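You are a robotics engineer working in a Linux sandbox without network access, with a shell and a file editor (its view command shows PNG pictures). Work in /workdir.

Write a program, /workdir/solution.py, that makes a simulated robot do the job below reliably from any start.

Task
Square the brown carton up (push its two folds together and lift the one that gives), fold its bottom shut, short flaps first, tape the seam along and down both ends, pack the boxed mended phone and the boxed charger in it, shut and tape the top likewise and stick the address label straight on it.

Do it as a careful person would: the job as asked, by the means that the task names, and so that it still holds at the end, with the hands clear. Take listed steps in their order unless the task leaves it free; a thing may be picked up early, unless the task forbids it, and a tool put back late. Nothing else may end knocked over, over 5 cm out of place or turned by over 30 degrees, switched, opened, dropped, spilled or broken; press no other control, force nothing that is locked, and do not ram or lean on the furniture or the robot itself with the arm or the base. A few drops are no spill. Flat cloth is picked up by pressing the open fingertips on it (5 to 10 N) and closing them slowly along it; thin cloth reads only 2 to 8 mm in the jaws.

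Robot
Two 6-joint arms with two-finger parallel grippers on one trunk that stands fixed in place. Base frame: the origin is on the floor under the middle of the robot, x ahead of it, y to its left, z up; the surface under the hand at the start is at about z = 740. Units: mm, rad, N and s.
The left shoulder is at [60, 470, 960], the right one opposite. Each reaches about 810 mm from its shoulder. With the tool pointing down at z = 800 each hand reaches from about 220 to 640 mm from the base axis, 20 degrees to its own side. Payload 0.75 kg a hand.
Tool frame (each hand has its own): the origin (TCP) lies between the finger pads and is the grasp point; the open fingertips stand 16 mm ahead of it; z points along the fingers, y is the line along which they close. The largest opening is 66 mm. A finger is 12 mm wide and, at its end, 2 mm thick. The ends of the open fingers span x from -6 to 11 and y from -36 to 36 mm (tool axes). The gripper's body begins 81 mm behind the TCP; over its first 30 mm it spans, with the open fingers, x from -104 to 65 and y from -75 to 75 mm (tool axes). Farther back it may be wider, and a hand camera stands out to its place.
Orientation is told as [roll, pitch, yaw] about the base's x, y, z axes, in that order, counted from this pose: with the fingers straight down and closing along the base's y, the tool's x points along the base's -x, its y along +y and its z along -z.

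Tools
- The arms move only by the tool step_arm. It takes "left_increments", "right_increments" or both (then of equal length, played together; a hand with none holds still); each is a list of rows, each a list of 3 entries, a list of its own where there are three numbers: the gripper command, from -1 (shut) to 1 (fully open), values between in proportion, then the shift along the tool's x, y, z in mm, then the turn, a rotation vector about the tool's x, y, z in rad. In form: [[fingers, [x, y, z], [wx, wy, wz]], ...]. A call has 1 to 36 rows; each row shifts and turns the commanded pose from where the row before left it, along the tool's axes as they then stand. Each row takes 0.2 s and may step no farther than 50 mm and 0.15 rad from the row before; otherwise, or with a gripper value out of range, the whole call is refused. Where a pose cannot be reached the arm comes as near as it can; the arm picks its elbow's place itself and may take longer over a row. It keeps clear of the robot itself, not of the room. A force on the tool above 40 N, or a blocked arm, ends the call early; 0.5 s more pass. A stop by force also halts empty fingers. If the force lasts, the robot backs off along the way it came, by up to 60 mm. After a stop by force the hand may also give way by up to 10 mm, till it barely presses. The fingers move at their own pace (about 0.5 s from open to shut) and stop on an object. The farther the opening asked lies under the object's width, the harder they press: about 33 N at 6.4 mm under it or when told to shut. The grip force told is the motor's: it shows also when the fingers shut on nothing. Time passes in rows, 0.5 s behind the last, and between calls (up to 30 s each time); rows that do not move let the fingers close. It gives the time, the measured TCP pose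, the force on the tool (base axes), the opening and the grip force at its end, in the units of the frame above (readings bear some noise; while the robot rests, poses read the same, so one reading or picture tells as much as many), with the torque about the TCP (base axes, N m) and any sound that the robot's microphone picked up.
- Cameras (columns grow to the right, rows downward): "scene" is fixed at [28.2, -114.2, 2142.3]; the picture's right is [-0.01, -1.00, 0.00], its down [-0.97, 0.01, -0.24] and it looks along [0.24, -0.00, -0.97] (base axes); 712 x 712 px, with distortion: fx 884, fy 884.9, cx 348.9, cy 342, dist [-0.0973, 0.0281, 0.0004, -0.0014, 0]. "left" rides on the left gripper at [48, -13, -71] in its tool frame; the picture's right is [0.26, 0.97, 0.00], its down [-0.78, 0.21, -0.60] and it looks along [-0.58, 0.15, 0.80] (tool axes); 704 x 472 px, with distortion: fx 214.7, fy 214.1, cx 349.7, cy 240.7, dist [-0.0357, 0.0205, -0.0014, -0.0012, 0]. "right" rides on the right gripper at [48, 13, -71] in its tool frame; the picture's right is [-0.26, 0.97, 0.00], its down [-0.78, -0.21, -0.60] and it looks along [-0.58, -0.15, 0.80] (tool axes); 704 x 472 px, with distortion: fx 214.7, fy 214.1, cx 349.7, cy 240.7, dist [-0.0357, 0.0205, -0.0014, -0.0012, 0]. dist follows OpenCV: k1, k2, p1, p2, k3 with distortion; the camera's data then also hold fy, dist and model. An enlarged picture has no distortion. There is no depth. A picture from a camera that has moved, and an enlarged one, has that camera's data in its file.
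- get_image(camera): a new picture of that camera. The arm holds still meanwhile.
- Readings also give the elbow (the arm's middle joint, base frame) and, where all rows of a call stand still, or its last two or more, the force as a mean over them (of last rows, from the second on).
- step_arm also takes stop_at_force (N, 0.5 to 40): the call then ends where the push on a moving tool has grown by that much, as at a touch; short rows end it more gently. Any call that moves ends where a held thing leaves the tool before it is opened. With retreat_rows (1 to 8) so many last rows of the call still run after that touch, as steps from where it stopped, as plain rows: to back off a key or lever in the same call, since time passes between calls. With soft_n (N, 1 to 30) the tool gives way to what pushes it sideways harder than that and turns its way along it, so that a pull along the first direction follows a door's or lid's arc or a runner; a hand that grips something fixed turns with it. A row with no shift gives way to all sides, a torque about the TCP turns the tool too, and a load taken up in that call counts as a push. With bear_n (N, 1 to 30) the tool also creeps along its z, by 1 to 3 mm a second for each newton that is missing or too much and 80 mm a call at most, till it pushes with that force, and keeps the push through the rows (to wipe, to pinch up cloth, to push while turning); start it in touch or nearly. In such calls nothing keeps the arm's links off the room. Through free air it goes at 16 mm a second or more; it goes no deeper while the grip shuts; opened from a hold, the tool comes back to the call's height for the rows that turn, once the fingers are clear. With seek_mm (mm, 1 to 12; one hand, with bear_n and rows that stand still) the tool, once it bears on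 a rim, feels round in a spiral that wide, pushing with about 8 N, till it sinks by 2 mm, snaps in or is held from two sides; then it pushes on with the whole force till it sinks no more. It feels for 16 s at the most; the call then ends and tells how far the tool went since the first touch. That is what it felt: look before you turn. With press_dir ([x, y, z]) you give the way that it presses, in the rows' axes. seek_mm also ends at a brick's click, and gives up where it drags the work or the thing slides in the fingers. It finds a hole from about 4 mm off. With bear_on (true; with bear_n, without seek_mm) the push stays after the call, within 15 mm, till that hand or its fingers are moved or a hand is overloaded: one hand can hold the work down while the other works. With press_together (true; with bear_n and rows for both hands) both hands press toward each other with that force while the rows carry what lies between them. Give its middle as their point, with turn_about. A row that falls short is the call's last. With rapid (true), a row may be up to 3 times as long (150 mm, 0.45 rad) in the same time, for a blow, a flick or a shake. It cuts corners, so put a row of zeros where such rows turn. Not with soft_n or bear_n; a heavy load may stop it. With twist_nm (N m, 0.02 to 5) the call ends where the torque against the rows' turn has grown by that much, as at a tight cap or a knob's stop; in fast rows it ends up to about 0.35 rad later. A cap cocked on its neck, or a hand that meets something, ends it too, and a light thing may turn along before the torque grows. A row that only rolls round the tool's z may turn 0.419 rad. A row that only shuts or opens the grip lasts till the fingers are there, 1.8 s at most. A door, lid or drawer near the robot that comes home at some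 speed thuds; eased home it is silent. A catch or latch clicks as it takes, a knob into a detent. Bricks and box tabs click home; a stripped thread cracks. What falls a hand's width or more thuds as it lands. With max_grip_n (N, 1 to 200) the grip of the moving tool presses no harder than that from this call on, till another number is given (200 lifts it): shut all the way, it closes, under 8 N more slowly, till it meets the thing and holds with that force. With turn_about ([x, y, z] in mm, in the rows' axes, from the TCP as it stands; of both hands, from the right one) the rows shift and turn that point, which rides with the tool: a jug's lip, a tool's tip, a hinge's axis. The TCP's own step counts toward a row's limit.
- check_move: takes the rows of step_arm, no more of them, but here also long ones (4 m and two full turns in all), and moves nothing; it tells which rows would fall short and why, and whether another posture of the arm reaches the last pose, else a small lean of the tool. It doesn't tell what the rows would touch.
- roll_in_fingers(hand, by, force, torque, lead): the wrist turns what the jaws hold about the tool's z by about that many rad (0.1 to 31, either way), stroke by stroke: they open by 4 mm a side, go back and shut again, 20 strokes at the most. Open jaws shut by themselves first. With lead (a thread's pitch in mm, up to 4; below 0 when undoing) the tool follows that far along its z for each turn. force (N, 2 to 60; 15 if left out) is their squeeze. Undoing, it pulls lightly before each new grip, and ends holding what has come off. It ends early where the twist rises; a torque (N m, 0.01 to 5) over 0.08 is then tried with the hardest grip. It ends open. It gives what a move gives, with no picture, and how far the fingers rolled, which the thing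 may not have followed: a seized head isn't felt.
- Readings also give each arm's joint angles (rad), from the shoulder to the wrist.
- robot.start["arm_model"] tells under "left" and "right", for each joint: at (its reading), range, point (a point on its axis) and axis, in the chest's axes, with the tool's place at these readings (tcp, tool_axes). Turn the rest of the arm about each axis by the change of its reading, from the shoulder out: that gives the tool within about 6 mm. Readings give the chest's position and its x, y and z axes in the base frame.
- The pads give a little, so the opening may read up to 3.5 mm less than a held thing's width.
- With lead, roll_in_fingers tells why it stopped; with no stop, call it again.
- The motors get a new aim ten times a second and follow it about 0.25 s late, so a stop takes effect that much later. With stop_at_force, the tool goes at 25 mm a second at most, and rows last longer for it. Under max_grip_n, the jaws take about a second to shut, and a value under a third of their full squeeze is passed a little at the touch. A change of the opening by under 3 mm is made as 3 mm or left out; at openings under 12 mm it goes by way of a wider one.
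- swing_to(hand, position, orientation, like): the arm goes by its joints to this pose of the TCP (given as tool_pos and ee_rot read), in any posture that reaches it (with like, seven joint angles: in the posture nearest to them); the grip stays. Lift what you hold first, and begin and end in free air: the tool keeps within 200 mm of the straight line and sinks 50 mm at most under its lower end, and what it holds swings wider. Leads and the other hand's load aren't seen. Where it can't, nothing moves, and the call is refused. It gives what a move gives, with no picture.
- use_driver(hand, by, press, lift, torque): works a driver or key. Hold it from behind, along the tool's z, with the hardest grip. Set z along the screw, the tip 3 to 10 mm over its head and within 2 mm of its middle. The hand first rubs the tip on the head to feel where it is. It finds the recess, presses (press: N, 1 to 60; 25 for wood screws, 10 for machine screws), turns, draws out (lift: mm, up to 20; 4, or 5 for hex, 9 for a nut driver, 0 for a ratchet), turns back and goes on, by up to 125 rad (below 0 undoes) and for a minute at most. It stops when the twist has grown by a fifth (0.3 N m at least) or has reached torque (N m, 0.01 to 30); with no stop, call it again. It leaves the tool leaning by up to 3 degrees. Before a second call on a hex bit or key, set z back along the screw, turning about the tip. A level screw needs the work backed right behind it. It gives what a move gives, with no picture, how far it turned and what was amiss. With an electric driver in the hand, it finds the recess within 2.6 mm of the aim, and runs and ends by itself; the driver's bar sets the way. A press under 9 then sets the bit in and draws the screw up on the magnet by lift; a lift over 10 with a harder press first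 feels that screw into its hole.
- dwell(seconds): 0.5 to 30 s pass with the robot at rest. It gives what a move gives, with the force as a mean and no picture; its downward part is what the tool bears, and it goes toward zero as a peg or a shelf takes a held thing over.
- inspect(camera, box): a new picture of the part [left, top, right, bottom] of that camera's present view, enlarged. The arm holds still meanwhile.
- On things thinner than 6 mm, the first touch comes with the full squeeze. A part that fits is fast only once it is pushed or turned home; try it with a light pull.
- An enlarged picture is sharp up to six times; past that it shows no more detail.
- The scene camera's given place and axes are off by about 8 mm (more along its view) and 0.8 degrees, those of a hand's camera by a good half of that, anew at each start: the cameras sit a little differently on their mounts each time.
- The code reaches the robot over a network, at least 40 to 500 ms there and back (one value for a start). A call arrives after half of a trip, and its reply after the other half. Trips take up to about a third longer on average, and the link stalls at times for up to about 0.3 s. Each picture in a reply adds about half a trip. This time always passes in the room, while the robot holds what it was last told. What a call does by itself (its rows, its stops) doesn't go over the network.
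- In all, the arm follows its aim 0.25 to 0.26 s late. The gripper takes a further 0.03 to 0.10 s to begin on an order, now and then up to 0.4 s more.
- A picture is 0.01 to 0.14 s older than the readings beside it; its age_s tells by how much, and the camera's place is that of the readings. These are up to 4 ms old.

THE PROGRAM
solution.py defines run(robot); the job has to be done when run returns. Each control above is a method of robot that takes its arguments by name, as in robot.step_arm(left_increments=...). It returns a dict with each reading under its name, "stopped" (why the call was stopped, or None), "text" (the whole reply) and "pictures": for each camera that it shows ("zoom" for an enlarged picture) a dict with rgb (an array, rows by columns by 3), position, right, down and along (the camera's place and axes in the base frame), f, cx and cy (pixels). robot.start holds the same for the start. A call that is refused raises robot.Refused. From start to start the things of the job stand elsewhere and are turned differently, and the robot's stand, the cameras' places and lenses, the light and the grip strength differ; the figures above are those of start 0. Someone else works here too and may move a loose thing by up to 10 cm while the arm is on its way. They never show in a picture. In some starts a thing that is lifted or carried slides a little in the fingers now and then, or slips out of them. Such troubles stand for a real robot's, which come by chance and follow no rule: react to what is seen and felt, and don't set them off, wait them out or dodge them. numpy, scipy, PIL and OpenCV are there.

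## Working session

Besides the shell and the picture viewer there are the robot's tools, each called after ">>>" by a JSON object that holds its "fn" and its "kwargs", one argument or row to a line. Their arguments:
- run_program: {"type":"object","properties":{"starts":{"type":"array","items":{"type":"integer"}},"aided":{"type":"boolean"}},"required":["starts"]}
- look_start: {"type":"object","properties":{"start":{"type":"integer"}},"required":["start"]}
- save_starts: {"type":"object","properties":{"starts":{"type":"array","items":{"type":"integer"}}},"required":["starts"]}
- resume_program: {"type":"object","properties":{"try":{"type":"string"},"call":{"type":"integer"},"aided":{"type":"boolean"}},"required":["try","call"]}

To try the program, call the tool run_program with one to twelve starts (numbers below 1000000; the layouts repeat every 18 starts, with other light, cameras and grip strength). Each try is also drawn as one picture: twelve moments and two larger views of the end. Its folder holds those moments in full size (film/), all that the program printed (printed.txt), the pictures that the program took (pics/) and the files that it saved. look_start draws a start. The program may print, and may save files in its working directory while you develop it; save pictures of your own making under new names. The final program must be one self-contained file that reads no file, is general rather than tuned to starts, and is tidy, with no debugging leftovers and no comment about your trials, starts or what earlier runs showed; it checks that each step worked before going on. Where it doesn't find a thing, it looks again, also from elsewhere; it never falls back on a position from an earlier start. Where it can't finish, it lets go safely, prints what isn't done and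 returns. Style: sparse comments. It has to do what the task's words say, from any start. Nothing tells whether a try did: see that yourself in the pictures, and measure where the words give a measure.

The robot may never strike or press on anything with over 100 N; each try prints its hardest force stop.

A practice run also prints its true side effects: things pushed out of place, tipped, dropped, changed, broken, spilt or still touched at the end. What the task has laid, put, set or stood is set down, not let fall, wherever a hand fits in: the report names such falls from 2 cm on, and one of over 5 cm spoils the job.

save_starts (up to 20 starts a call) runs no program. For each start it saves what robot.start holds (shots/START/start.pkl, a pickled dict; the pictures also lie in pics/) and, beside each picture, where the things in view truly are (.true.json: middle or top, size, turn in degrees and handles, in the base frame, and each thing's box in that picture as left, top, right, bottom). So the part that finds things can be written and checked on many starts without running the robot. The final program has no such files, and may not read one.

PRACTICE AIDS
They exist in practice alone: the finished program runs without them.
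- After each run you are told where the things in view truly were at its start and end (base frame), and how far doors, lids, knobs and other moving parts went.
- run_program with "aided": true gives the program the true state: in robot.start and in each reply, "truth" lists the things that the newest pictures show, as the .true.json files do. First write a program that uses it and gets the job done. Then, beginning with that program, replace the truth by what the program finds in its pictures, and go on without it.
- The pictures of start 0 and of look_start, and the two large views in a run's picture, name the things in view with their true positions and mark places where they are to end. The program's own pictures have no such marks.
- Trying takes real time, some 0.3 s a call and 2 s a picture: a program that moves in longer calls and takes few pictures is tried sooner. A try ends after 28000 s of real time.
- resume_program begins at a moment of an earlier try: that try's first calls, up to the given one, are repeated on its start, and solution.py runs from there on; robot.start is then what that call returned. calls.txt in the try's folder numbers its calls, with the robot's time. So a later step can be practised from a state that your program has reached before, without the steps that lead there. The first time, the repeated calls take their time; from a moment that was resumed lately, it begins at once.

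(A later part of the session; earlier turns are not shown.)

```bash
cd /workdir && cat src/a_base.py
```

```text
"""Erect, tape, pack and label the brown carton. Units: mm, N, degrees (joints: rad)."""
from collections import namedtuple
from contextlib import suppress
from itertools import product

import cv2
import numpy as np
from scipy.spatial.transform import Rotation


class Failed(Exception):
    """A step did not work."""


class Stopped(Failed):
    """The robot ended a move early."""


# ---------------------------------------------------------------- geometry

X, Y, Z = np.eye(3)
ZERO = np.zeros(3)
TABLE = 740.0
TIP = 16.0

Pose = namedtuple('Pose', 'p R grip push', defaults=(None, ZERO))
Box = namedtuple('Box', 'centre R half')


def vec(*a):
    return np.array(a, float)


def norm(v):
    return np.linalg.norm(v, axis=-1)


def unit(v):
    return v / norm(v)[..., None]


def cos_sin(deg):
    return np.cos(np.radians(deg)), np.sin(np.radians(deg))


def heading(deg):
    return vec(*cos_sin(deg), 0)


def azimuth(v):
    return np.degrees(np.arctan2(v[1], v[0]))


def wrap(a, period=360):
    return (a + period / 2) % period - period / 2


def across(v):
    return vec(-v[1], v[0], 0)


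def from_rotvec(w):
    return cv2.Rodrigues(np.array(w, float))[0]


def rotvec(R):
    return Rotation.from_matrix(R).as_rotvec()


def turn(axis, deg):
    return from_rotvec(axis * np.radians(deg))


def lean(towards, deg):
    c, s = cos_sin(deg)
    return towards * s - Z * c


def hand(along, closing, mount):
    """Tool axes from the fingers' direction, their closing line and the side of the mount."""
    z = unit(along)
    y = unit(closing - z * (closing @ z))
    x = vec(y[1] * z[2] - y[2] * z[1], y[2] * z[0] - y[0] * z[2], y[0] * z[1] - y[1] * z[0])
    sign = 1 if x @ mount < 0 else -1
    return np.array([x * sign, y * sign, z]).T


def tip(point, R, grip=None, push=ZERO):
    return Pose(point - R[:, 2] * TIP, R, grip, push)


def moved(pose, shift):
    return Pose(pose.p + shift, pose.R, pose.grip)


def flat_box(x, y, az, length, width, top):
    return Box(vec(x, y, (TABLE + top) / 2), turn(Z, az), vec(length, width, top - TABLE) / 2)


def gaps_to(boxes, balls):
    """Least distance of balls (..., n, 4) to each box."""
    out = []
    for box in boxes:
        d = np.abs((balls[..., :3] - box.centre) @ box.R) - box.half
        out.append((norm(np.maximum(d, 0)) + np.minimum(d.max(-1), 0) - balls[..., 3]).min(-1))
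    return np.stack(out, -1)


# -------------------------------------------------------------- kinematics

SIDES = ('left', 'right')
SHOULDER = {'left': vec(60, 470, 960), 'right': vec(60, -470, 960)}
JOINTS = [0, 1, 3, 4, 5, 6]
JOINT_SIGN = {'left': vec(-1, 1, 1, -1, 1, -1), 'right': np.ones(6)}
LOW = vec(-3.054, -1.815, 0.36, -3.054, -1.832, -3.054)
HIGH = vec(3.054, 1.221, 3.106, 3.054, 2.199, 3.054)
UPPER_ARM, FOREARM, HAND = vec(59.55, 0, 300), 300.0, 199.8
DOWN = np.diag([-1.0, 1, -1])


def spin(axis, angle):
    i, j = (axis + 1) % 3, (axis + 2) % 3
    R = np.zeros(np.shape(angle) + (3, 3))
    R[..., axis, axis] = 1
    R[..., i, i] = R[..., j, j] = np.cos(angle)
    R[..., j, i] = np.sin(angle)
    R[..., i, j] = -R[..., j, i]
    return R


def chain(side, q):
    """Tool place and axes, elbow, wrist and joint axes."""
    frames = [spin(2, q[..., 0])]
    for k, axis in enumerate((1, 1, 2, 1, 2), 1):
        frames.append(frames[-1] @ spin(axis, q[..., k]))
    elbow = SHOULDER[side] + frames[1] @ UPPER_ARM
    wrist = elbow + frames[2][..., 2] * FOREARM
    axes = [R[..., k] for R, k in zip(frames, (2, 1, 1, 2, 1, 2))]
    return wrist + axes[5] * HAND, frames[5], elbow, wrist, axes


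def forward(side, q):
    return chain(side, q)[:2]


def inverse(side, p, R):
    """Joint angles for both wrist postures; out of reach, the elbow is stretched."""
    w = p - R[..., 2] * HAND - SHOULDER[side]
    upper, offset = norm(UPPER_ARM), np.arctan2(UPPER_ARM[0], UPPER_ARM[2])
    bend = np.arccos(np.clip((norm(w) ** 2 - upper ** 2 - FOREARM ** 2) / (2 * upper * FOREARM), -1, 1))
    q0 = np.arctan2(w[..., 1], w[..., 0])
    q1 = (np.arctan2(norm(w[..., :2]), w[..., 2]) - offset
          - np.arctan2(FOREARM * np.sin(bend), upper + FOREARM * np.cos(bend)))
    M = np.swapaxes(spin(2, q0) @ spin(1, q1 + bend + offset), -1, -2) @ R
    q = np.stack([q0, q1, bend + offset, np.arctan2(M[..., 1, 2], M[..., 0, 2]),
                  np.arccos(np.clip(M[..., 2, 2], -1, 1)), np.arctan2(M[..., 2, 1], -M[..., 2, 0])], -1)
    return np.array([q, wrap(q * vec(1, 1, 1, 1, -1, 1) + vec(0, 0, 0, 1, 0, 1) * np.pi, 2 * np.pi)])


def nearest(postures, near):
    postures = near + wrap(postures - near, 2 * np.pi)
    return postures[np.abs(postures - near).sum(1).argmin()]


def joint_margin(q):
    return np.minimum(np.minimum(q - LOW, HIGH - q).min(-1), np.abs(q[..., 4]) + 0.1)


def joint_torques(side, q, weight=0.0, push=ZERO, point=ZERO):
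    """Torques from the links' own weight, and from a load and a push at a point of the tool."""
    p, R, elbow, wrist, axes = chain(side, q)
    axes = np.array(axes)
    pivots = np.array([SHOULDER[side]] * 2 + [elbow] + [wrist] * 3)

    def torque(place, force):
        return (np.cross(place - pivots, force) * axes).sum(1) / 1000

    links = ((7.85, (SHOULDER[side] + elbow) / 2, 2), (8.83, (elbow + wrist) / 2, 3), (8.83, wrist + R[:, 2] * 90, 6))
    own = sum(torque(place, -Z * n) * (np.arange(6) < carriers) for n, place, carriers in links)
    return own, torque(p + R @ point * 0.38, -Z * weight) + torque(p + R @ point, -push)


def sag(side, q, *load):
    """Where the soft joints come to rest off their aim, after falling and after rising."""
    own, extra = joint_torques(side, q, *load)
    return (vec(36, 154, 50, 60, 70, 50) + own * vec(0, 35, 28, 120, 65, 0) + extra * vec(40, 75, 50, 90, 100, 100)) / 1e4, \
        (-vec(34, 85, 133, 40, 50, 50) + own * vec(0, 15, 30, 110, 60, 0) + extra * vec(40, 20, 30, 120, 100, 100)) / 1e4


def hand_balls(gap):
    fingers = [(0, s * (gap / 2 + y), z, r) for s in (-1, 1)
               for y, z, r in ((1, 10, 7), (5, -5, 12), (9, -25, 19), (13, -50, 27))]
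    rail = [(0, y, -88, 24) for y in (-58, -30, 0, 30, 58)]
    rest = [(42, 0, -84, 30), (-87, 0, -116, 38), (-45, 0, -120, 32)] + [(0, 0, z, 42) for z in (-125, -160, -200)]
    return np.array(fingers + rail + rest, float)


class Arm:
    """One arm: its calibration, its readings and what it was last told."""

    def __init__(self, side):
        self.side = side
        self.offsets, self.shift = np.zeros(6), ZERO
        self.rising = np.full(6, 0.5)
        self.empty()

    def empty(self):
        self.weight, self.point, self.load = 0.0, Z * TIP, None

    def read(self, reply):
        def value(name):
            return np.array(reply[f'{self.side}_{name}'], float)

        self.told = value('tool_pos'), Rotation.from_euler('xyz', value('ee_rot')).as_matrix() @ DOWN
        self.q = nearest(inverse(self.side, *self.told), value('joint angles')[JOINTS] * JOINT_SIGN[self.side])
        self.p, self.R = self.forward(self.q)
        self.force, self.torque, self.gap = value('contact_force'), value('ft_torque'), float(value('finger_gap'))

    def forward(self, q):
        p, R = forward(self.side, q + self.offsets)
        return p + self.shift, R

    def inverse(self, pose, near):
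        return nearest(inverse(self.side, pose.p - self.shift, pose.R) - self.offsets, near)

    def along(self, way):
        """Joint angles along a way, for both wrist postures."""
        q = inverse(self.side, np.array([w.p for w in way]) - self.shift, np.array([w.R for w in way]))
        return np.unwrap(q - self.offsets, axis=1)

    def balls(self, q, grip=None, load=None):
        p, R, elbow, wrist, _ = chain(self.side, q + self.offsets)
        own = hand_balls(33 * ((self.aim.grip if grip is None else grip) + 1))
        if load is not None:
            own = np.vstack([hand_balls(45), load])
        t = np.linspace(0, 0.86, 7)[:, None]
        elbow, wrist = elbow[..., None, :], wrist[..., None, :]
        centres = np.concatenate([own[:, :3] @ np.swapaxes(R, -1, -2) + p[..., None, :], elbow + (wrist - elbow) * t,
                                  elbow + (SHOULDER[self.side] - elbow) * t[1:5]], -2) + self.shift
        radii = np.r_[own[:, 3], [38] * 7, [45] * 4]
        return np.concatenate([centres, np.broadcast_to(radii[:, None], centres.shape[:-1] + (1,))], -1)

    def lag(self):
        """How far the working point is from where it was sent."""
        return self.p + self.R @ self.point - self.aim.p - self.aim.R @ self.point


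# ------------------------------------------------------------------ motion

PARK = {'left': vec(0.55, -0.8, 2.0, 0, 1.5, 0), 'right': vec(-0.55, -0.8, 2.0, 0, 1.5, 0)}
LEVER = vec(550, 500, 400, 150, 220, 110)
PLATFORM = Box(vec(-200, 0, 783), np.eye(3), vec(377, 700, 50))
TABLE_TOP = Box(vec(500, 0, TABLE - 100), np.eye(3), vec(900, 1500, 100))


class Rig:
    """Moves the arms, making up for the give in their joints and keeping them off known things."""

    def __init__(self, robot):
        self.robot = robot
        self.arm = {side: Arm(side) for side in SIDES}
        self.boxes, self.hull = {'platform': PLATFORM}, TABLE_TOP
        self.heard = ''
        self.read(robot.start)
        for arm in self.arm.values():
            arm.command, arm.aim, arm.q_aim = arm.told, Pose(arm.p, arm.R, 1.0), arm.q

    def read(self, reply):
        if 'left_tool_pos' in reply:
            for arm in self.arm.values():
                arm.read(reply)
        self.heard += f" {reply.get('heard') or ''}"
        return reply

    def call(self, name, **arguments):
        try:
            return self.read(getattr(self.robot, name)(**arguments))
        except self.robot.Refused as refusal:
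            raise Failed(f'{name} was refused: {refusal}')

    def hears(self, sound):
        """Whether the sound was heard since the last time of asking."""
        heard, self.heard = self.heard, ''
        return sound in heard

    def dwell(self, seconds):
        self.call('dwell', seconds=seconds)

    def fingers(self, side, grip, force=200):
        arm = self.arm[side]
        arm.aim = arm.aim._replace(grip=grip)
        self.call('step_arm', max_grip_n=force, **{side + '_increments': [[grip, [0, 0, 0], [0, 0, 0]]]})
        return arm.gap

    def swing(self, side, q):
        arm = self.arm[side]
        p, R = forward(side, q)
        like = np.zeros(7)
        like[JOINTS] = q * JOINT_SIGN[side]
        reply = self.call('swing_to', hand=side, position=p.tolist(), like=like.tolist(),
                          orientation=Rotation.from_matrix(R @ DOWN).as_euler('xyz').tolist())
        arm.rising = np.clip(0.5 + (q - arm.q_aim) / 0.002, 0, 1)
        arm.command, arm.aim, arm.q_aim = (p, R), Pose(*arm.forward(q), arm.aim.grip), q
        self.check(reply, [side])

    def check(self, reply, sides):
        if reply['stopped']:
            for side in sides:
                arm = self.arm[side]
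                arm.command, arm.aim, arm.q_aim = None, Pose(arm.p, arm.R, arm.aim.grip), arm.q
            raise Stopped(reply['stopped'])

    def rows(self, side, path):
        """For each pose of a path: the row to send, and the arm's state after it."""
        arm = self.arm[side]
        q, rising, (p, R) = arm.q_aim, arm.rising, arm.command
        out = []
        for pose in path:
            before, q = q, arm.inverse(pose, q)
            if (q < LOW - vec(0, 0, 0.1, 0, 0, 0)).any() or (q > HIGH).any() or np.abs(q - before).max() > 0.4:
                raise Failed(f'the {side} arm cannot reach {pose.p.round()}')
            rising = np.clip(rising + (q - before) / 0.002, 0, 1)
            after_fall, after_rise = sag(side, q, arm.weight, pose.push, arm.point)
            p_next, R_next = forward(side, q - after_fall - (after_rise - after_fall) * rising)
            shift, twist = R.T @ (p_next - p), rotvec(R.T @ R_next)
            shift, twist = shift * 49.9 / max(49.9, norm(shift)), twist * 0.1499 / max(0.1499, norm(twist))
            p, R = p + R @ shift, R @ from_rotvec(twist)
            out.append(([float(pose.grip), shift.tolist(), twist.tolist()], ((p, R), pose, q, rising)))
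        return out

    def play(self, paths, **options):
        for side in paths:
            if self.arm[side].command is None:
                self.swing(side, self.arm[side].q)
        rows = {side: self.rows(side, path) for side, path in paths.items()}
        size = 4 if any(self.arm[side].weight > 3 for side in paths) else 36
        for i in range(0, min(map(len, rows.values())), size):
            parts = {side: rows[side][i:i + size] for side in rows}
            reply = self.call('step_arm', **{side + '_increments': [row for row, _ in part]
                                             for side, part in parts.items()}, **options)
            self.check(reply, paths)
            for side, part in parts.items():
                arm = self.arm[side]
                arm.command, arm.aim, arm.q_aim, arm.rising = part[-1][1]

    def follow(self, ways, step=30, twist=0.11, **options):
        """Straight moves through each hand's poses; the hands keep in time with each other."""
        paths = {side: [self.arm[side].aim] for side in ways}
        joints = {side: self.arm[side].q_aim for side in ways}
        for goals in zip(*ways.values()):
            legs = {side: (paths[side][-1], goal) for side, goal in zip(ways, goals)}
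            count = max(max(norm(b.p - a.p) / step, norm(rotvec(a.R.T @ b.R)) / twist, norm(b.push - a.push) / 4, 1)
                        for a, b in legs.values())
            for _ in range(4):
                parts = {side: between(a, b, int(np.ceil(count))) for side, (a, b) in legs.items()}
                angles = {side: [joints[side]] for side in ways}
                for side, part in parts.items():
                    for pose in part:
                        angles[side].append(self.arm[side].inverse(pose, angles[side][-1]))
                jump = max(np.abs(np.diff(q, axis=0)).max() for q in angles.values())
                if jump < 0.2:
                    break
                count = np.ceil(count) * min(jump / 0.17, 2)
            for side in ways:
                paths[side] += parts[side]
                joints[side] = angles[side][-1]
        self.play({side: path[1:] for side, path in paths.items()}, **options)

    def go(self, side, *way, **options):
        self.follow({side: way}, **options)

    def both(self, *pairs, **options):
        self.follow(dict(zip(SIDES, zip(*pairs))), **options)

    def glide(self, goals):
        """Moves in a straight line of the joint angles."""
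        for count in range(2, 200):
            t = np.linspace(0, 1, count + 1)[:, None]
            lines = {side: self.arm[side].q_aim * (1 - t) + q * t for side, q in goals.items()}
            poses = {side: self.arm[side].forward(q) for side, q in lines.items()}
            if (all(np.abs(q[1] - q[0]).max() < 0.14 for q in lines.values()) and
                    all(norm(np.diff(p, axis=0)).max() < 38 and norm(rotvec(R[1:] @ R[:-1].transpose(0, 2, 1))).max() < 0.12
                        for p, R in poses.values())):
                break
        self.play({side: [Pose(p, R, self.arm[side].aim.grip) for p, R in zip(*poses[side])][1:] for side in goals})

    def clearance(self, side):
        arm, other = self.arm[side], self.arm[SIDES[side == 'left']]
        obstacle = other.balls(other.q_aim, load=other.load)
        boxes = [TABLE_TOP, self.hull, *self.boxes.values()]

        def gaps(q):
            balls = arm.balls(q, load=arm.load)
            apart = norm(balls[..., None, :3] - obstacle[:, :3]) - balls[..., None, 3] - obstacle[:, 3]
            return np.concatenate([gaps_to(boxes, balls), apart.min((-1, -2))[..., None]], -1)
        return gaps

    def route(self, side, goal, margin):
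        """Joint angles to pass on a free way to the goal, if there is one."""
        arm, gaps = self.arm[side], self.clearance(side)
        start = arm.q_aim
        ends = [(q, gaps(q) - 3) for q in (start, goal)]

        def free(a, b):
            q = np.linspace(a, b, int(norm((b - a) * LEVER) / 14) + 2)
            need = np.min([gap + margin / 200 * norm((q - end) * LEVER)[:, None] for end, gap in ends], 0)
            need = np.minimum(need, margin)
            return all((gaps(q[k::4]) >= need[k::4]).all() for k in range(min(4, len(q))))

        def shortened(way):
            k = next(k for k in range(len(way) - 1, 0, -1) if k == 1 or free(way[0], way[k]))
            return [way[k]] + (shortened(way[k:]) if k < len(way) - 1 else [])

        for rise in (0, 40, 90, 140):
            poses = between(*[Pose(*arm.forward(q)) for q in (start, goal)], 4)
            way = [arm.inverse(moved(pose, Z * rise), start + (goal - start) * t)
                   for pose, t in zip([Pose(*arm.forward(start))] + poses, np.linspace(0, 1, 5))]
            way = [start] + way * (rise > 0) + [goal]
            if (not rise or joint_margin(np.array(way[1:-1])).min() > 0.05) and all(map(free, way, way[1:])):
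                return shortened(way)
        random = np.random.default_rng(0)
        trees, found = ([[start]], [[goal]]), []
        for i in range(900):
            k = i % 2
            branch = trees[k][random.integers(len(trees[k]))]
            if random.random() < 0.5:
                p, R = arm.forward(branch[-1])
                p = p + random.normal(0, 50, 3) + Z * random.uniform(0, 130) - R[:, 2] * random.uniform(0, 90)
                q = arm.inverse(Pose(p, R), branch[-1])
            else:
                q = branch[-1] + ((goal, start)[k] - branch[-1]) * random.random() + random.normal(0, 130, 6) / LEVER
            if joint_margin(q) < 0.05 or abs(q[4]) < 0.3 or not free(branch[-1], q):
                continue
            trees[k].append(branch + [q])
            other = min(trees[1 - k], key=lambda b: norm((b[-1] - q) * LEVER))
            if free(q, other[-1]):
                found.append((branch + [q] + other[::-1])[::1 - 2 * k])
            if len(found) > 2 or found and i > 200:
                break
        return found and shortened(min(found, key=lambda w: norm(np.diff(w, axis=0) * LEVER).sum()))

    def travel(self, side, goal):
        arm = self.arm[side]
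        if arm.command is not None and np.abs(goal - arm.q_aim).max() < 1e-3:
            return
        way = self.route(side, goal, 30) or self.route(side, goal, 15) or self.route(side, goal, 4)
        if not way:
            raise Failed(f'no free way for the {side} arm')
        for q in way:
            a = arm.q_aim
            if a[4] * q[4] < 0:  # rows cannot take the wrist through its stretched pose
                before, after = np.clip(sorted((vec(-0.25, 0.25) - a[4]) / (q[4] - a[4])), 0, 1)
                if before > 0:
                    self.glide({side: a + (q - a) * before})
                self.swing(side, a + (q - a) * after)
            self.glide({side: q})
        self.swing(side, goal)

    def enter(self, side, way):
        """Goes to a way's first pose, in a posture from which all of the way is in reach."""
        arm = self.arm[side]
        q = max(arm.along(way), key=lambda q: min(joint_margin(q).min(), 0.25) - 0.01 * np.abs(q[0] - arm.q_aim).sum())
        if joint_margin(q).min() < -0.05:
            raise Failed(f'the {side} arm cannot reach')
        if way[0].grip is not None and way[0].grip != arm.aim.grip and arm.load is None:
            self.fingers(side, way[0].grip)
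        self.travel(side, q[0])

    def enter_both(self, pairs):
        for side, way in zip(SIDES, zip(*pairs)):
            self.enter(side, way)

    def park(self, *sides):
        for side in sides or SIDES:
            self.travel(side, PARK[side])


def between(a, b, count):
    twist = rotvec(a.R.T @ b.R)
    return [Pose(a.p + (b.p - a.p) * t, a.R @ from_rotvec(twist * t), a.grip if b.grip is None else b.grip,
                 a.push + (b.push - a.push) * t) for t in np.arange(1, count + 1) / count]
```

```bash
cd /workdir && cat src/b_cal.py src/c_things.py
```

```text
# ------------------------------------------------------------- calibration

VIEWS = {'left': [[-.6, .52, .73, -.05, 1.94, .54], [-.23, .25, 1.87, -1.16, 1.13, 1.99],
                  [.4, -.04, 2.39, -.9, 1.2, 1.75], [.05, .24, 1.79, -.88, 1.35, -.54],
                  [-.53, .14, 2.01, -1.44, .83, -1.12], [-.61, -.03, 1.85, -.93, .36, .96],
                  [-1.38, -.25, 2.2, 1.13, .75, -1.13], [-1.3, -.07, 2.11, .88, 1.01, -2.26]],
         'right': [[1.59, -.3, 2.25, -1.17, 1.43, 1.36], [1.32, -.03, 2.39, -1.59, .45, 1.5],
                   [.73, .36, 1.11, -.44, 1.96, 2.03], [.42, .47, 1.03, .87, 1.6, .73],
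                   [.02, .27, 1.85, .93, 1.29, -1.7], [-.54, .08, 2.33, 1.12, 1.63, .23],
                   [.6, .07, 2.16, 1.46, .52, .83], [-.37, -.72, 2.38, 1.05, 1.07, .39]]}
# Planes on which pictures are laid flat for matching: corner, step to the right, step down, size.
SHEETS = [(vec(780, 650, 785), vec(0, -1.1, 0), vec(-1.1, 0, 0), (1300, 600)),
          (vec(790, 150, 1060), vec(0, -1.1, 0), vec(-0.45, 0, -1), (720, 340))]
# Unknowns: camera shift, camera turn and, for an arm, joint offsets and shift of its base.
UNKNOWNS = {'left': slice(0, 15), 'right': slice(15, 30), 'scene': slice(30, 36)}
SPREAD = np.r_[np.tile([3, 3, 7] + [.006] * 3 + [.02, .01, .01, .05, .03, .03, 4, 4, 1.5], 2), [8] * 3, [.012] * 3]


class View:
    """A picture with its camera; q holds the joint angles for a hand's camera."""

    def __init__(self, picture, camera, q=None):
        self.rgb, self.camera, self.q = picture['rgb'], camera, q
        u, _, vt = np.linalg.svd(np.c_[picture['right'], picture['down'], picture['along']])
        self.told = self.c, self.R = vec(*picture['position']), u @ vt
        self.f = vec(picture['f'], picture.get('fy', picture['f']))
        self.middle = vec(picture['cx'], picture['cy']) - 0.5
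        self.dist = vec(*picture.get('dist', [0] * 5))
        self.size = vec(*self.rgb.shape[1::-1])

    def corrected(self, unknowns):
        (c, R), x = self.told, unknowns[UNKNOWNS[self.camera]]
        if self.q is None:
            return c + x[:3], R @ from_rotvec(x[3:6])
        (p0, R0), (p1, R1) = forward(self.camera, self.q), forward(self.camera, self.q + x[6:12])
        return p1 + x[12:] + R1 @ (R0.T @ (c - p0) + x[:3]), R1 @ R0.T @ R @ from_rotvec(x[3:6])

    def project(self, points):
        d = (points - self.c) @ self.R
        x, y = np.moveaxis(np.clip(d[..., :2] / np.maximum(d[..., 2:], 1e-3), -3, 3), -1, 0)
        k1, k2, p1, p2, k3 = self.dist
        r = x * x + y * y
        return np.stack([x * k + 2 * p1 * x * y + p2 * (r + 2 * x * x),
                         y * k + p1 * (r + 2 * y * y) + 2 * p2 * x * y], -1) * self.f + self.middle

    def inside(self, pixels, border=0):
        return ((pixels > border) & (pixels < self.size - 1 - border)).all(-1)

    def sheet(self, corner, right, down, size):
        """The picture laid onto a plane, and where that plane is in view."""
        i, j = np.meshgrid(np.arange(size[0]), np.arange(size[1]))
        pixels = self.project(corner + i[..., None] * right + j[..., None] * down).astype(np.float32)
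        return cv2.remap(self.rgb, pixels, None, cv2.INTER_CUBIC, borderMode=cv2.BORDER_REPLICATE), self.inside(pixels)


def features(view, sheet):
    """Rays (camera axes) to the picture's corners and blobs, and what they look like."""
    image, seen = view.sheet(*sheet)
    image = cv2.cvtColor(image, cv2.COLOR_RGB2GRAY)
    sift = cv2.SIFT_create(1200, contrastThreshold=0.02)
    found = sift.detect(image, cv2.erode(seen.astype(np.uint8), np.ones((9, 9))))
    found = {(round(k.pt[0]), round(k.pt[1])): k for k in found if k.size < 14}
    if len(found) < 5:
        return None
    found, looks = sift.compute(image, [cv2.KeyPoint(*k.pt, k.size, 0, k.response, k.octave) for k in found.values()])
    xy = np.array([k.pt for k in found]) - 0.25
    rays = (sheet[0] + xy[:, :1] * sheet[1] + xy[:, 1:] * sheet[2] - view.c) @ view.R
    return unit(rays), np.sqrt(looks / np.maximum(looks.sum(1, keepdims=True), 1))


def meet(c1, d1, c2, d2):
    """How far two rays miss each other, how far along each that is, and the sine between them."""
    n = np.cross(d1, d2)
    nn = np.maximum((n * n).sum(-1), 1e-9)
    b = c2 - c1
    return (b * n).sum(-1) / np.sqrt(nn), (np.cross(b, d2) * n).sum(-1) / nn, (np.cross(b, d1) * n).sum(-1) / nn, np.sqrt(nn)


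def matches(views):
    """Rows of: two views, and the ray in each to one and the same feature."""
    out = []
    for sheet in SHEETS:
        found = [features(view, sheet) for view in views]
        for i, j in product(range(len(views)), repeat=2):
            if j >= i or not found[i] or not found[j] or views[i].camera == views[j].camera == 'scene':
                continue
            likeness = found[i][1] @ found[j][1].T
            best = likeness.argmax(1)
            second, first = np.sqrt(np.maximum(2 - 2 * np.sort(likeness, 1)[:, -2:], 0)).T
            rays = found[i][0], found[j][0][best]
            miss, t1, t2, sine = meet(views[i].c, rays[0] @ views[i].R.T, views[j].c, rays[1] @ views[j].R.T)
            height = views[i].c[2] + t1 * (rays[0] @ views[i].R[2])
            good = np.flatnonzero((first < 0.8 * second) & (first < 0.5) & (likeness.argmax(0)[best] == np.arange(len(best)))
                                  & (abs(miss) < 70) & (t1 > 90) & (t2 > 90) & (abs(height - 875) < 275) & (sine > 0.15))
            if len(good) >= 4:
                out += [(i, j, *rays[0][k], *rays[1][k]) for k in good[np.argsort(first[good])][:60]]
    return np.array(out).reshape(-1, 8)


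def calibrate(views):
    """The errors of joints and cameras that make the views agree, and how many matches bear them out."""
    pairs = matches(views)
    first, second = pairs[:, :2].T.astype(int)
    focal = vec(*[min(view.f[0], 2000) for view in views])

    def misses(x):
        c, R = map(np.array, zip(*[view.corrected(x) for view in views]))
        miss, t1, t2, _ = meet(c[first], np.einsum('nij,nj->ni', R[first], pairs[:, 2:5]),
                               c[second], np.einsum('nij,nj->ni', R[second], pairs[:, 5:]))
        return miss, np.sqrt((t1 / focal[first]) ** 2 + (t2 / focal[second]) ** 2 + 1)

    x = np.zeros(len(SPREAD))
    for scale in (12, 6, 3, 1.5, 1, 0.6, 0.4, 0.4, 0.4):
        miss, noise = misses(x)
        weight = 1 / (1 + (miss / noise / scale) ** 2) / noise / max(scale, 1)
        J = np.array([(misses(x + dx)[0] - miss) * weight / 0.01 for dx in np.diag(SPREAD * 0.01)]).T
        x = x - SPREAD * np.linalg.solve(J.T @ J + np.eye(len(x)), J.T @ (miss * weight) + x / SPREAD)
    miss, noise = misses(x)
    return x, (abs(miss) < noise).sum()


class Eyes:
    """Takes pictures, with the cameras' places put right."""

    def __init__(self, rig):
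        self.rig = rig
        self.errors = np.zeros(len(SPREAD))
        self.whole = View(rig.robot.start['pictures']['scene'], 'scene')

    def view(self, picture, camera):
        view = View(picture, camera, self.rig.arm[camera].q if camera in SIDES else None)
        view.c, view.R = view.corrected(self.errors)
        return view

    def picture(self, camera):
        return self.view(self.rig.call('get_image', camera=camera)['pictures'][camera], camera)

    def zoom(self, centre, half, whole=None):
        """An enlarged part of the scene camera's view, or of the given one."""
        whole = whole or self.whole
        reach = min(half * whole.f[0] / norm(centre - whole.c), whole.size.min() / 2 - 1)
        middle = np.clip(whole.project(centre), reach, whole.size - reach)
        box = [int(k) for k in np.r_[middle - reach, middle + reach]]
        return self.view(self.rig.call('inspect', camera=whole.camera, box=box)['pictures']['zoom'], whole.camera)

    def calibrate(self):
        rig = self.rig
        rig.glide(PARK)
        views = [self.zoom(vec(480, 80, 780), 330), self.zoom(vec(520, -340, 780), 330)]
        for goals in zip(*VIEWS.values()):
            rig.glide({side: vec(*q) for side, q in zip(SIDES, goals)})
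            views += [self.picture(side) for side in SIDES]
        rig.glide(PARK)
        self.errors, support = calibrate(views)
        if support < 300:
            raise Failed('the cameras could not be calibrated')
        for side, arm in rig.arm.items():
            arm.offsets, arm.shift = np.split(self.errors[UNKNOWNS[side]][6:], [6])
            rig.swing(side, PARK[side])
        for view in views + [self.whole]:
            view.c, view.R = view.corrected(self.errors)
        return views


# ------------------------------------------------------------------ things

CARD, FLAP, SHORT_FLAP, FLAT_TOP = 3.6, 75.5, 73.0, 12.6
HALF_LONG, HALF_WIDE, HALF_HIGH = 110.0, 75.0, 50.5
RIM_UPRIGHT = TABLE + 2 * HALF_HIGH + 1.5
RIM_ON_FLAPS = TABLE + 2 * HALF_HIGH + FLAP
FLOOR = TABLE + 8
ITEMS = {'charger': vec(85, 50, 30), 'phone': vec(140, 45, 50)}
LABEL, LABEL_HEIGHT = vec(114, 76), 75.0

# The gun's axes: from the handle's end towards the head, towards the roll, and off the side plate.
ROLLER, ROLL, GRASP, GUN_MIDDLE = vec(295, -33.5, 0), vec(189, 27, 0), vec(112, 0, 0), vec(153.5, 17, 0)
GUN_WEIGHT = 4.3

Frame = namedtuple('Frame', 'p R')
SQUARE_HOLD = Frame(-DOWN @ GRASP, DOWN)


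class Placed:
    """A carton's place on the table: u runs along its long walls, v across them."""

    @property
    def u(self):
        return heading(self.az)

    @property
    def v(self):
        return heading(self.az + 90)

    def at(self, along, aside=0, up=0):
        return vec(self.x, self.y, self.level + up) + self.u * along + self.v * aside

    def towards(self, goal, t):
        x, y, az = (1 - t) * vec(*self[:3]) + t * vec(*goal[:3])
        return self._replace(x=x, y=y, az=az)

    def off(self, other):
        return max(np.hypot(self.x - other.x, self.y - other.y), 2 * abs(wrap(self.az - other.az, 180)))


class Lying(Placed, namedtuple('Lying', 'x y az angle')):
    """On the long wall whose middle is at x, y; the walls' angle is 2 when flat and 90 when square."""
    level = TABLE

    def fold(self, angle):
        c, s = cos_sin(angle)
        return self.at(HALF_LONG + 2 * HALF_WIDE * c, 0, 2 * HALF_WIDE * s)

    def hull(self):
        c, s = np.multiply(cos_sin(self.angle), HALF_WIDE)
        return Box(self.at(c, 0, s + 2), turn(Z, self.az), vec(HALF_LONG + abs(c) + CARD * s / HALF_WIDE, HALF_HIGH + FLAP, s + CARD))


class Standing(Placed, namedtuple('Standing', 'x y az level shorts longs skew', defaults=((0, 0), (0, 0), 0))):
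    """On end, with the rim at level; the upper flaps' angles (-u, +u and -v, +v) are 0 upright and 90 shut."""

    def facing(self, az):
        """The same carton, with u taken the way that lies nearer to az."""
        order = 1 if abs(wrap(self.az - az)) <= 90 else -1
        return self._replace(az=az + wrap(self.az - az, 180), shorts=self.shorts[::order], longs=self.longs[::order])

    def hull(self):
        top = self.level + max(CARD, FLAP * cos_sin(min(self.shorts + self.longs, key=abs))[0] + 2)
        splay = max(0, -FLAP * cos_sin(min(self.longs))[1])
        return flat_box(self.x, self.y, self.az, 2 * (HALF_LONG + CARD), 2 * (HALF_WIDE + CARD + splay), top)


def gun_boxes(gun):
    return {'gun': Box(gun.p + gun.R @ vec(153.5, -15, 0), gun.R, vec(153.5, 31, 29)),
            'roll': Box(gun.p + gun.R @ ROLL, gun.R, vec(48, 53, 29))}


def gun_balls(held=SQUARE_HOLD):
    roll = [(*ROLL + heading(a) * 36 + Z * z, 21) for a in range(0, 360, 45) for z in (-13, 13)]
    head = [(s, t, z, 18) for s, t in ((262, -8), (293, -30)) for z in (-14, 14)]
    balls = np.array([(s, 0, 0, 16) for s in (10, 35, 60, 85)] + roll + head, float)
    return np.c_[held.p + balls[:, :3] @ held.R.T, balls[:, 3]]


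def box_balls(held, half):
    radius = half[1:].max()
    return np.array([(*held.p + held.R[:, 0] * s, radius * 1.2) for s in np.linspace(-1, 1, 5) * (half[0] - radius / 2)])


def feeder_box(label):
    return flat_box(*(label.p + label.R[:, 0] * 26)[:2], azimuth(label.R[:, 0]), 118, 120, TABLE + LABEL_HEIGHT)


def outline(box, spacing=30):
    """Points along a box's edges, as balls without a radius."""
    points = []
    for k in range(3):
        t = np.linspace(-1, 1, int(2 * box.half[k] / spacing) + 2)
        points += [np.roll(np.c_[t, np.full((len(t), 2), corner)], k, 1) for corner in product((-1, 1), repeat=2)]
    points = box.centre + np.vstack(points) * box.half @ box.R.T
    return np.c_[points, np.zeros(len(points))]


# -------------------------------------------------------------- hand poses

def held_pose(origin, axes, held, grip=None, push=ZERO):
    """The hand's pose that gives a held thing this place and these axes."""
    R = axes @ held.R.T
    return Pose(origin - R @ held.p, R, grip, push)


def drag_poses(flat, grasp, height=0, force=0):
    """Both hands' fingertips on the flat carton; grasp tells how the left hand leans and is turned."""
    az, tilt, mount = grasp
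    return (tip(flat.at(-80, 0, 9 + height), hand(lean(heading(az), tilt), heading(az), X * mount), -1.0, -Z * force),
            tip(flat.at(170, 0, FLAT_TOP + height), hand(lean(Y, 12), Y, X), -1.0, -Z * force))


def fold_poses(flat, angle, squeeze, left_lean, right_lean, mount):
    """The left fingertip on the table behind one fold, a right finger's pad against the other."""
    u = flat.u
    R = hand(lean(-u, right_lean), u, flat.v)
    pad = flat.fold(angle) + Z * 5 - u * (0.6 * squeeze - 2)
    return (tip(flat.at(0.4 * squeeze - HALF_LONG - 2), hand(lean(u, left_lean), u, flat.v * mount), -1.0),
            tip(pad + R[:, 1] * 33, R, 1.0))


# Walls' angle, how much closer than the folds the hands are sent, and the hands' leans.
RAISING = [(7, 28, 28, 12), (14, 28, 28, 14), (22, 24, 28, 16), (30, 20, 28, 16), (40, 14, 28, 16),
           (50, 10, 30, 16), (60, 7, 33, 14), (70, 6, 38, 12), (80, 5, 42, 10), (88, 5, 45, 8)]


def top_pose(flat, angle, press, tilt=-20, grip=-0.6):
    """The right fingertips on the upper long wall."""
    R, gap = hand(lean(flat.u, tilt), flat.u, flat.v), 33 * (grip + 1)
    height = 2 * CARD - press + max(0, gap * R[2, 1])
    return tip(flat.fold(angle) - flat.u * 67 + Z * height - R[:, 1] * gap / 2, R, grip)


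def clamp_poses(middle, axis, half, gap, back, closing, tilt):
    """Both hands' fingertips against two opposite walls; the left hand pushes along the axis."""
    c, s = cos_sin(tilt)
    return tuple(tip(middle - d * (half + CARD + gap + 6 * abs(s)), hand(d * c - back[0] * s, closing, back[1]), 0.3)
                 for d in (axis, -axis))


def carrying(pose, keys, hover, leave):
    """A way for both hands, with the carton's hull: hover, close in, clamp, carry, let go and leave."""
    (angle, height, t), (last_angle, last_height, last_t) = keys[0], keys[-1]
    return zip(*[pose(angle, height + rise, t, gap) for rise, gap in (hover, (0, hover[1]), (0, 10))],
               *[pose(*key, -6) for key in keys],
               *[pose(last_angle, last_height + rise, last_t, gap) for rise, gap in ((0, 10), leave)])


def carried(start, goal, t, height):
    x, y = (1 - t) * start[:2] + t * vec(goal.x, goal.y)
    return vec(x, y, TABLE + height)


def standing_way(tube, goal):
    """The tube, clamped by its end walls and tipped so that its bottom comes up."""
    def pose(angle, height, t, gap):
        R = turn(Z, tube.az + t * (goal.az - tube.az)) @ turn(X, -angle)
        middle = carried(tube.at(HALF_WIDE * cos_sin(tube.angle)[0]), goal, t, height)
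        back = R @ unit(Z - Y)
        return (clamp_poses(middle + R @ vec(0, -15, 25), R[:, 0], HALF_LONG, gap, (back, back), R @ (Y + Z), 10),
                Box(middle, R, vec(HALF_LONG + CARD, HALF_HIGH + FLAP, HALF_WIDE + CARD)))
    return carrying(pose, [(0, 78.6, 0), (0, 100, 0), (15, 135, 0.1), (30, 155, 0.3), (45, 165, 0.5), (60, 165, 0.7),
                           (75, 160, 0.9), (90, 140, 1), (90, 126, 1)], (40, 30), (30, 40))


def flipping_way(carton, goal):
    """The carton, clamped by its long walls and rolled over."""
    def pose(angle, height, t, gap):
        R = turn(Z, carton.az + t * (goal.az - carton.az)) @ turn(Y, -angle)
        middle, up = carried(carton.at(0), goal, t, height), R[:, 2]
        return (clamp_poses(middle - up * 5, -R[:, 1], HALF_WIDE, gap, (up, -up), R[:, 0], 12 - 24 * angle / 180),
                Box(middle - up * 36, R, vec(HALF_LONG + CARD, HALF_WIDE + CARD, 90)))
    return carrying(pose, [(0, 126, 0), (0, 150, 0), (0, 195, 0), (15, 200, 0.1), (30, 200, 0.2), (45, 200, 0.3), (90, 190, 0.6),
                           (135, 165, 0.9), (160, 125, 1), (180, 69, 1), (180, 54, 1)], (40, 20), (40, 25))


def shifting_way(carton, goal):
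    """The carton, clamped high on its long walls and set down elsewhere."""
    def pose(_, height, t, gap):
        now = carton.towards(goal, t)
        return clamp_poses(now.at(0, 0, height - 20), -now.v, HALF_WIDE, gap, (Z, -Z), now.u, 22), now.hull()
    return carrying(pose, [(0, 0, 0), (0, 12, 0), (0, 12, 1), (0, 0, 1)], (40, 25), (40, 25))


def short_poses(carton, angle, radius=40, off=0):
    c, s = cos_sin(angle)
    tilt = np.interp(angle, [0, 90, 120, 150, 170], [32, 18, 12, 2, 0])
    return tuple(tip(carton.at(0, 20, -CARD) + out * HALF_LONG + (Z * c - out * s) * radius + (out * c + Z * s) * (4 + off),
                     hand(lean(-out, tilt) + carton.v * 0.18, carton.u, carton.v), -1.0) for out in (-carton.u, carton.u))


def long_poses(carton, angle, radius=46, off=0):
    c, s = cos_sin(angle)
    return tuple(tip(carton.at(0) + out * HALF_WIDE + (Z * c - out * s) * radius + (out * c + Z * s) * (5 + off),
                     hand(lean(-out, 42), carton.v, carton.u), -1.0) for out in (carton.v, -carton.v))


def splay_poses(carton, aside, up, tilt):
    return tuple(tip(carton.at(0, 0, up) + out * aside, hand(lean(-out, tilt), carton.u, out), 0.3)
                 for out in (carton.v, -carton.v))


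SPLAYING = [(60, 120, 25), (44, 90, 25), (44, 52, 25), (62, 52, 22), (89, 53, 12), (107, 45, 8), (118, 35, 8),
            (107, 45, 8), (89, 53, 12), (70, 95, 25)]


def swivel_pose(carton, goal, flap, mount, t, height=0, grip=-1.0, along=0):
    """A long flap (0: -v, 1: +v) pinched to drag the carton round to the goal: hand pose and its hull."""
    now = carton.towards(goal, t)
    out = now.v * (2 * flap - 1)
    c, s = cos_sin(carton.longs[flap])
    up = Z * c - out * s
    point = now.at(along) + out * (HALF_WIDE + CARD / 2) + up * (50 + height)
    return tip(point, hand(-up, out, across(out) * mount), grip), now.hull()


def item_grasp(item, way_round, tilt, roll):
    """From above across the item's width: the hand's pose, and the item's place in that hand."""
    axes = turn(Z, azimuth(item.R[:, 0]) + way_round) @ turn(X, roll)
    pose = tip(item.centre + axes @ vec(10, 0, item.half[2] - 16), axes @ hand(lean(X, tilt), Y, X), 1.0)
    return pose, Frame(pose.R.T @ (item.centre - pose.p), pose.R.T @ axes)


def hold_pose(carton, height=0, force=0, aside=False):
    """Two left fingertips on the long flaps: astride the seam, or beside it to let the roller by."""
    d = heading(carton.az + (-85 if aside else -42))
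    point = carton.at(-20, 54, 7 + height) if aside else carton.at(-45, 0, 7 + height)
    return tip(point, hand(lean(d, 45), across(d), Z), 1.0, -(Z + carton.u * 0.15 * aside) * force)


def lift_way(gun, held=SQUARE_HOLD):
    """Rolls the gun up on its head, since it would swing in the fingers if it were lifted flat."""
    way = []
    for roll, pitch, yaw, *shift in [(0, 0, 0), (0, 6, 0), (15, 14, 0), (30, 20, -4), (45, 24, -8), (55, 26, -12), (62, 28, -16),
                                     (65, 30, -20, -20, 10, 35), (80, 50, -25, -70, 60, 100), (90, 75, -25, -110, 130, 170)]:
        axes = gun.R @ turn(Z, yaw) @ turn(Y, pitch) @ turn(X, roll)
        low = 29 * abs(axes[2, 2]) + 12 * norm(axes[2, :2])
        roller = vec(*(gun.p + gun.R @ ROLLER)[:2], TABLE + low) + vec(*shift or ZERO)
        way.append(held_pose(roller - axes @ ROLLER, axes, held))
    return way


def roller_pose(carton, held, along, up, tilt, push=ZERO, yaw=0):
    """The roller on the seam's line, with the gun hanging in the seam's plane."""
    s = lean(carton.u, tilt)
    axes = turn(Z, yaw) @ np.c_[s, np.cross(-carton.v, s), -carton.v]
    return held_pose(carton.at(along, 0, up) - axes @ ROLLER, axes, held, -1.0, push)


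TAPING = [(138, -25, 0), (138, -58, 0), (124, -58, 0), (124, 24, 0), (30, 16, 3), (-50, 16, 16), (-108, 17, 22), (-122, 17, 45),
          (-131, 3, 66), (-133, -18, 64), (-125, -54, 54), (-125, -55, 38), (-145, -50, 40), (-150, 30, 40), (-100, 80, 20)]


def label_pose(centre, long_axis, skew, depth, height, pitch, grip=None):
    """The fingers one above the other at the label's free end, and turned by skew against it."""
    d = turn(Z, skew) @ long_axis
    c, s = cos_sin(pitch)
    return tip(centre - long_axis * (LABEL[0] / 2 - 15) + d * (depth - 15) + Z * height, hand(d * c - Z * s, Z, across(d)), grip)


def dab_pose(carton, along, aside, height, force=0):
    return tip(carton.at(along, aside, 8 + height), hand(lean(carton.v, 25), carton.u, Z), -0.2, -Z * force)
```

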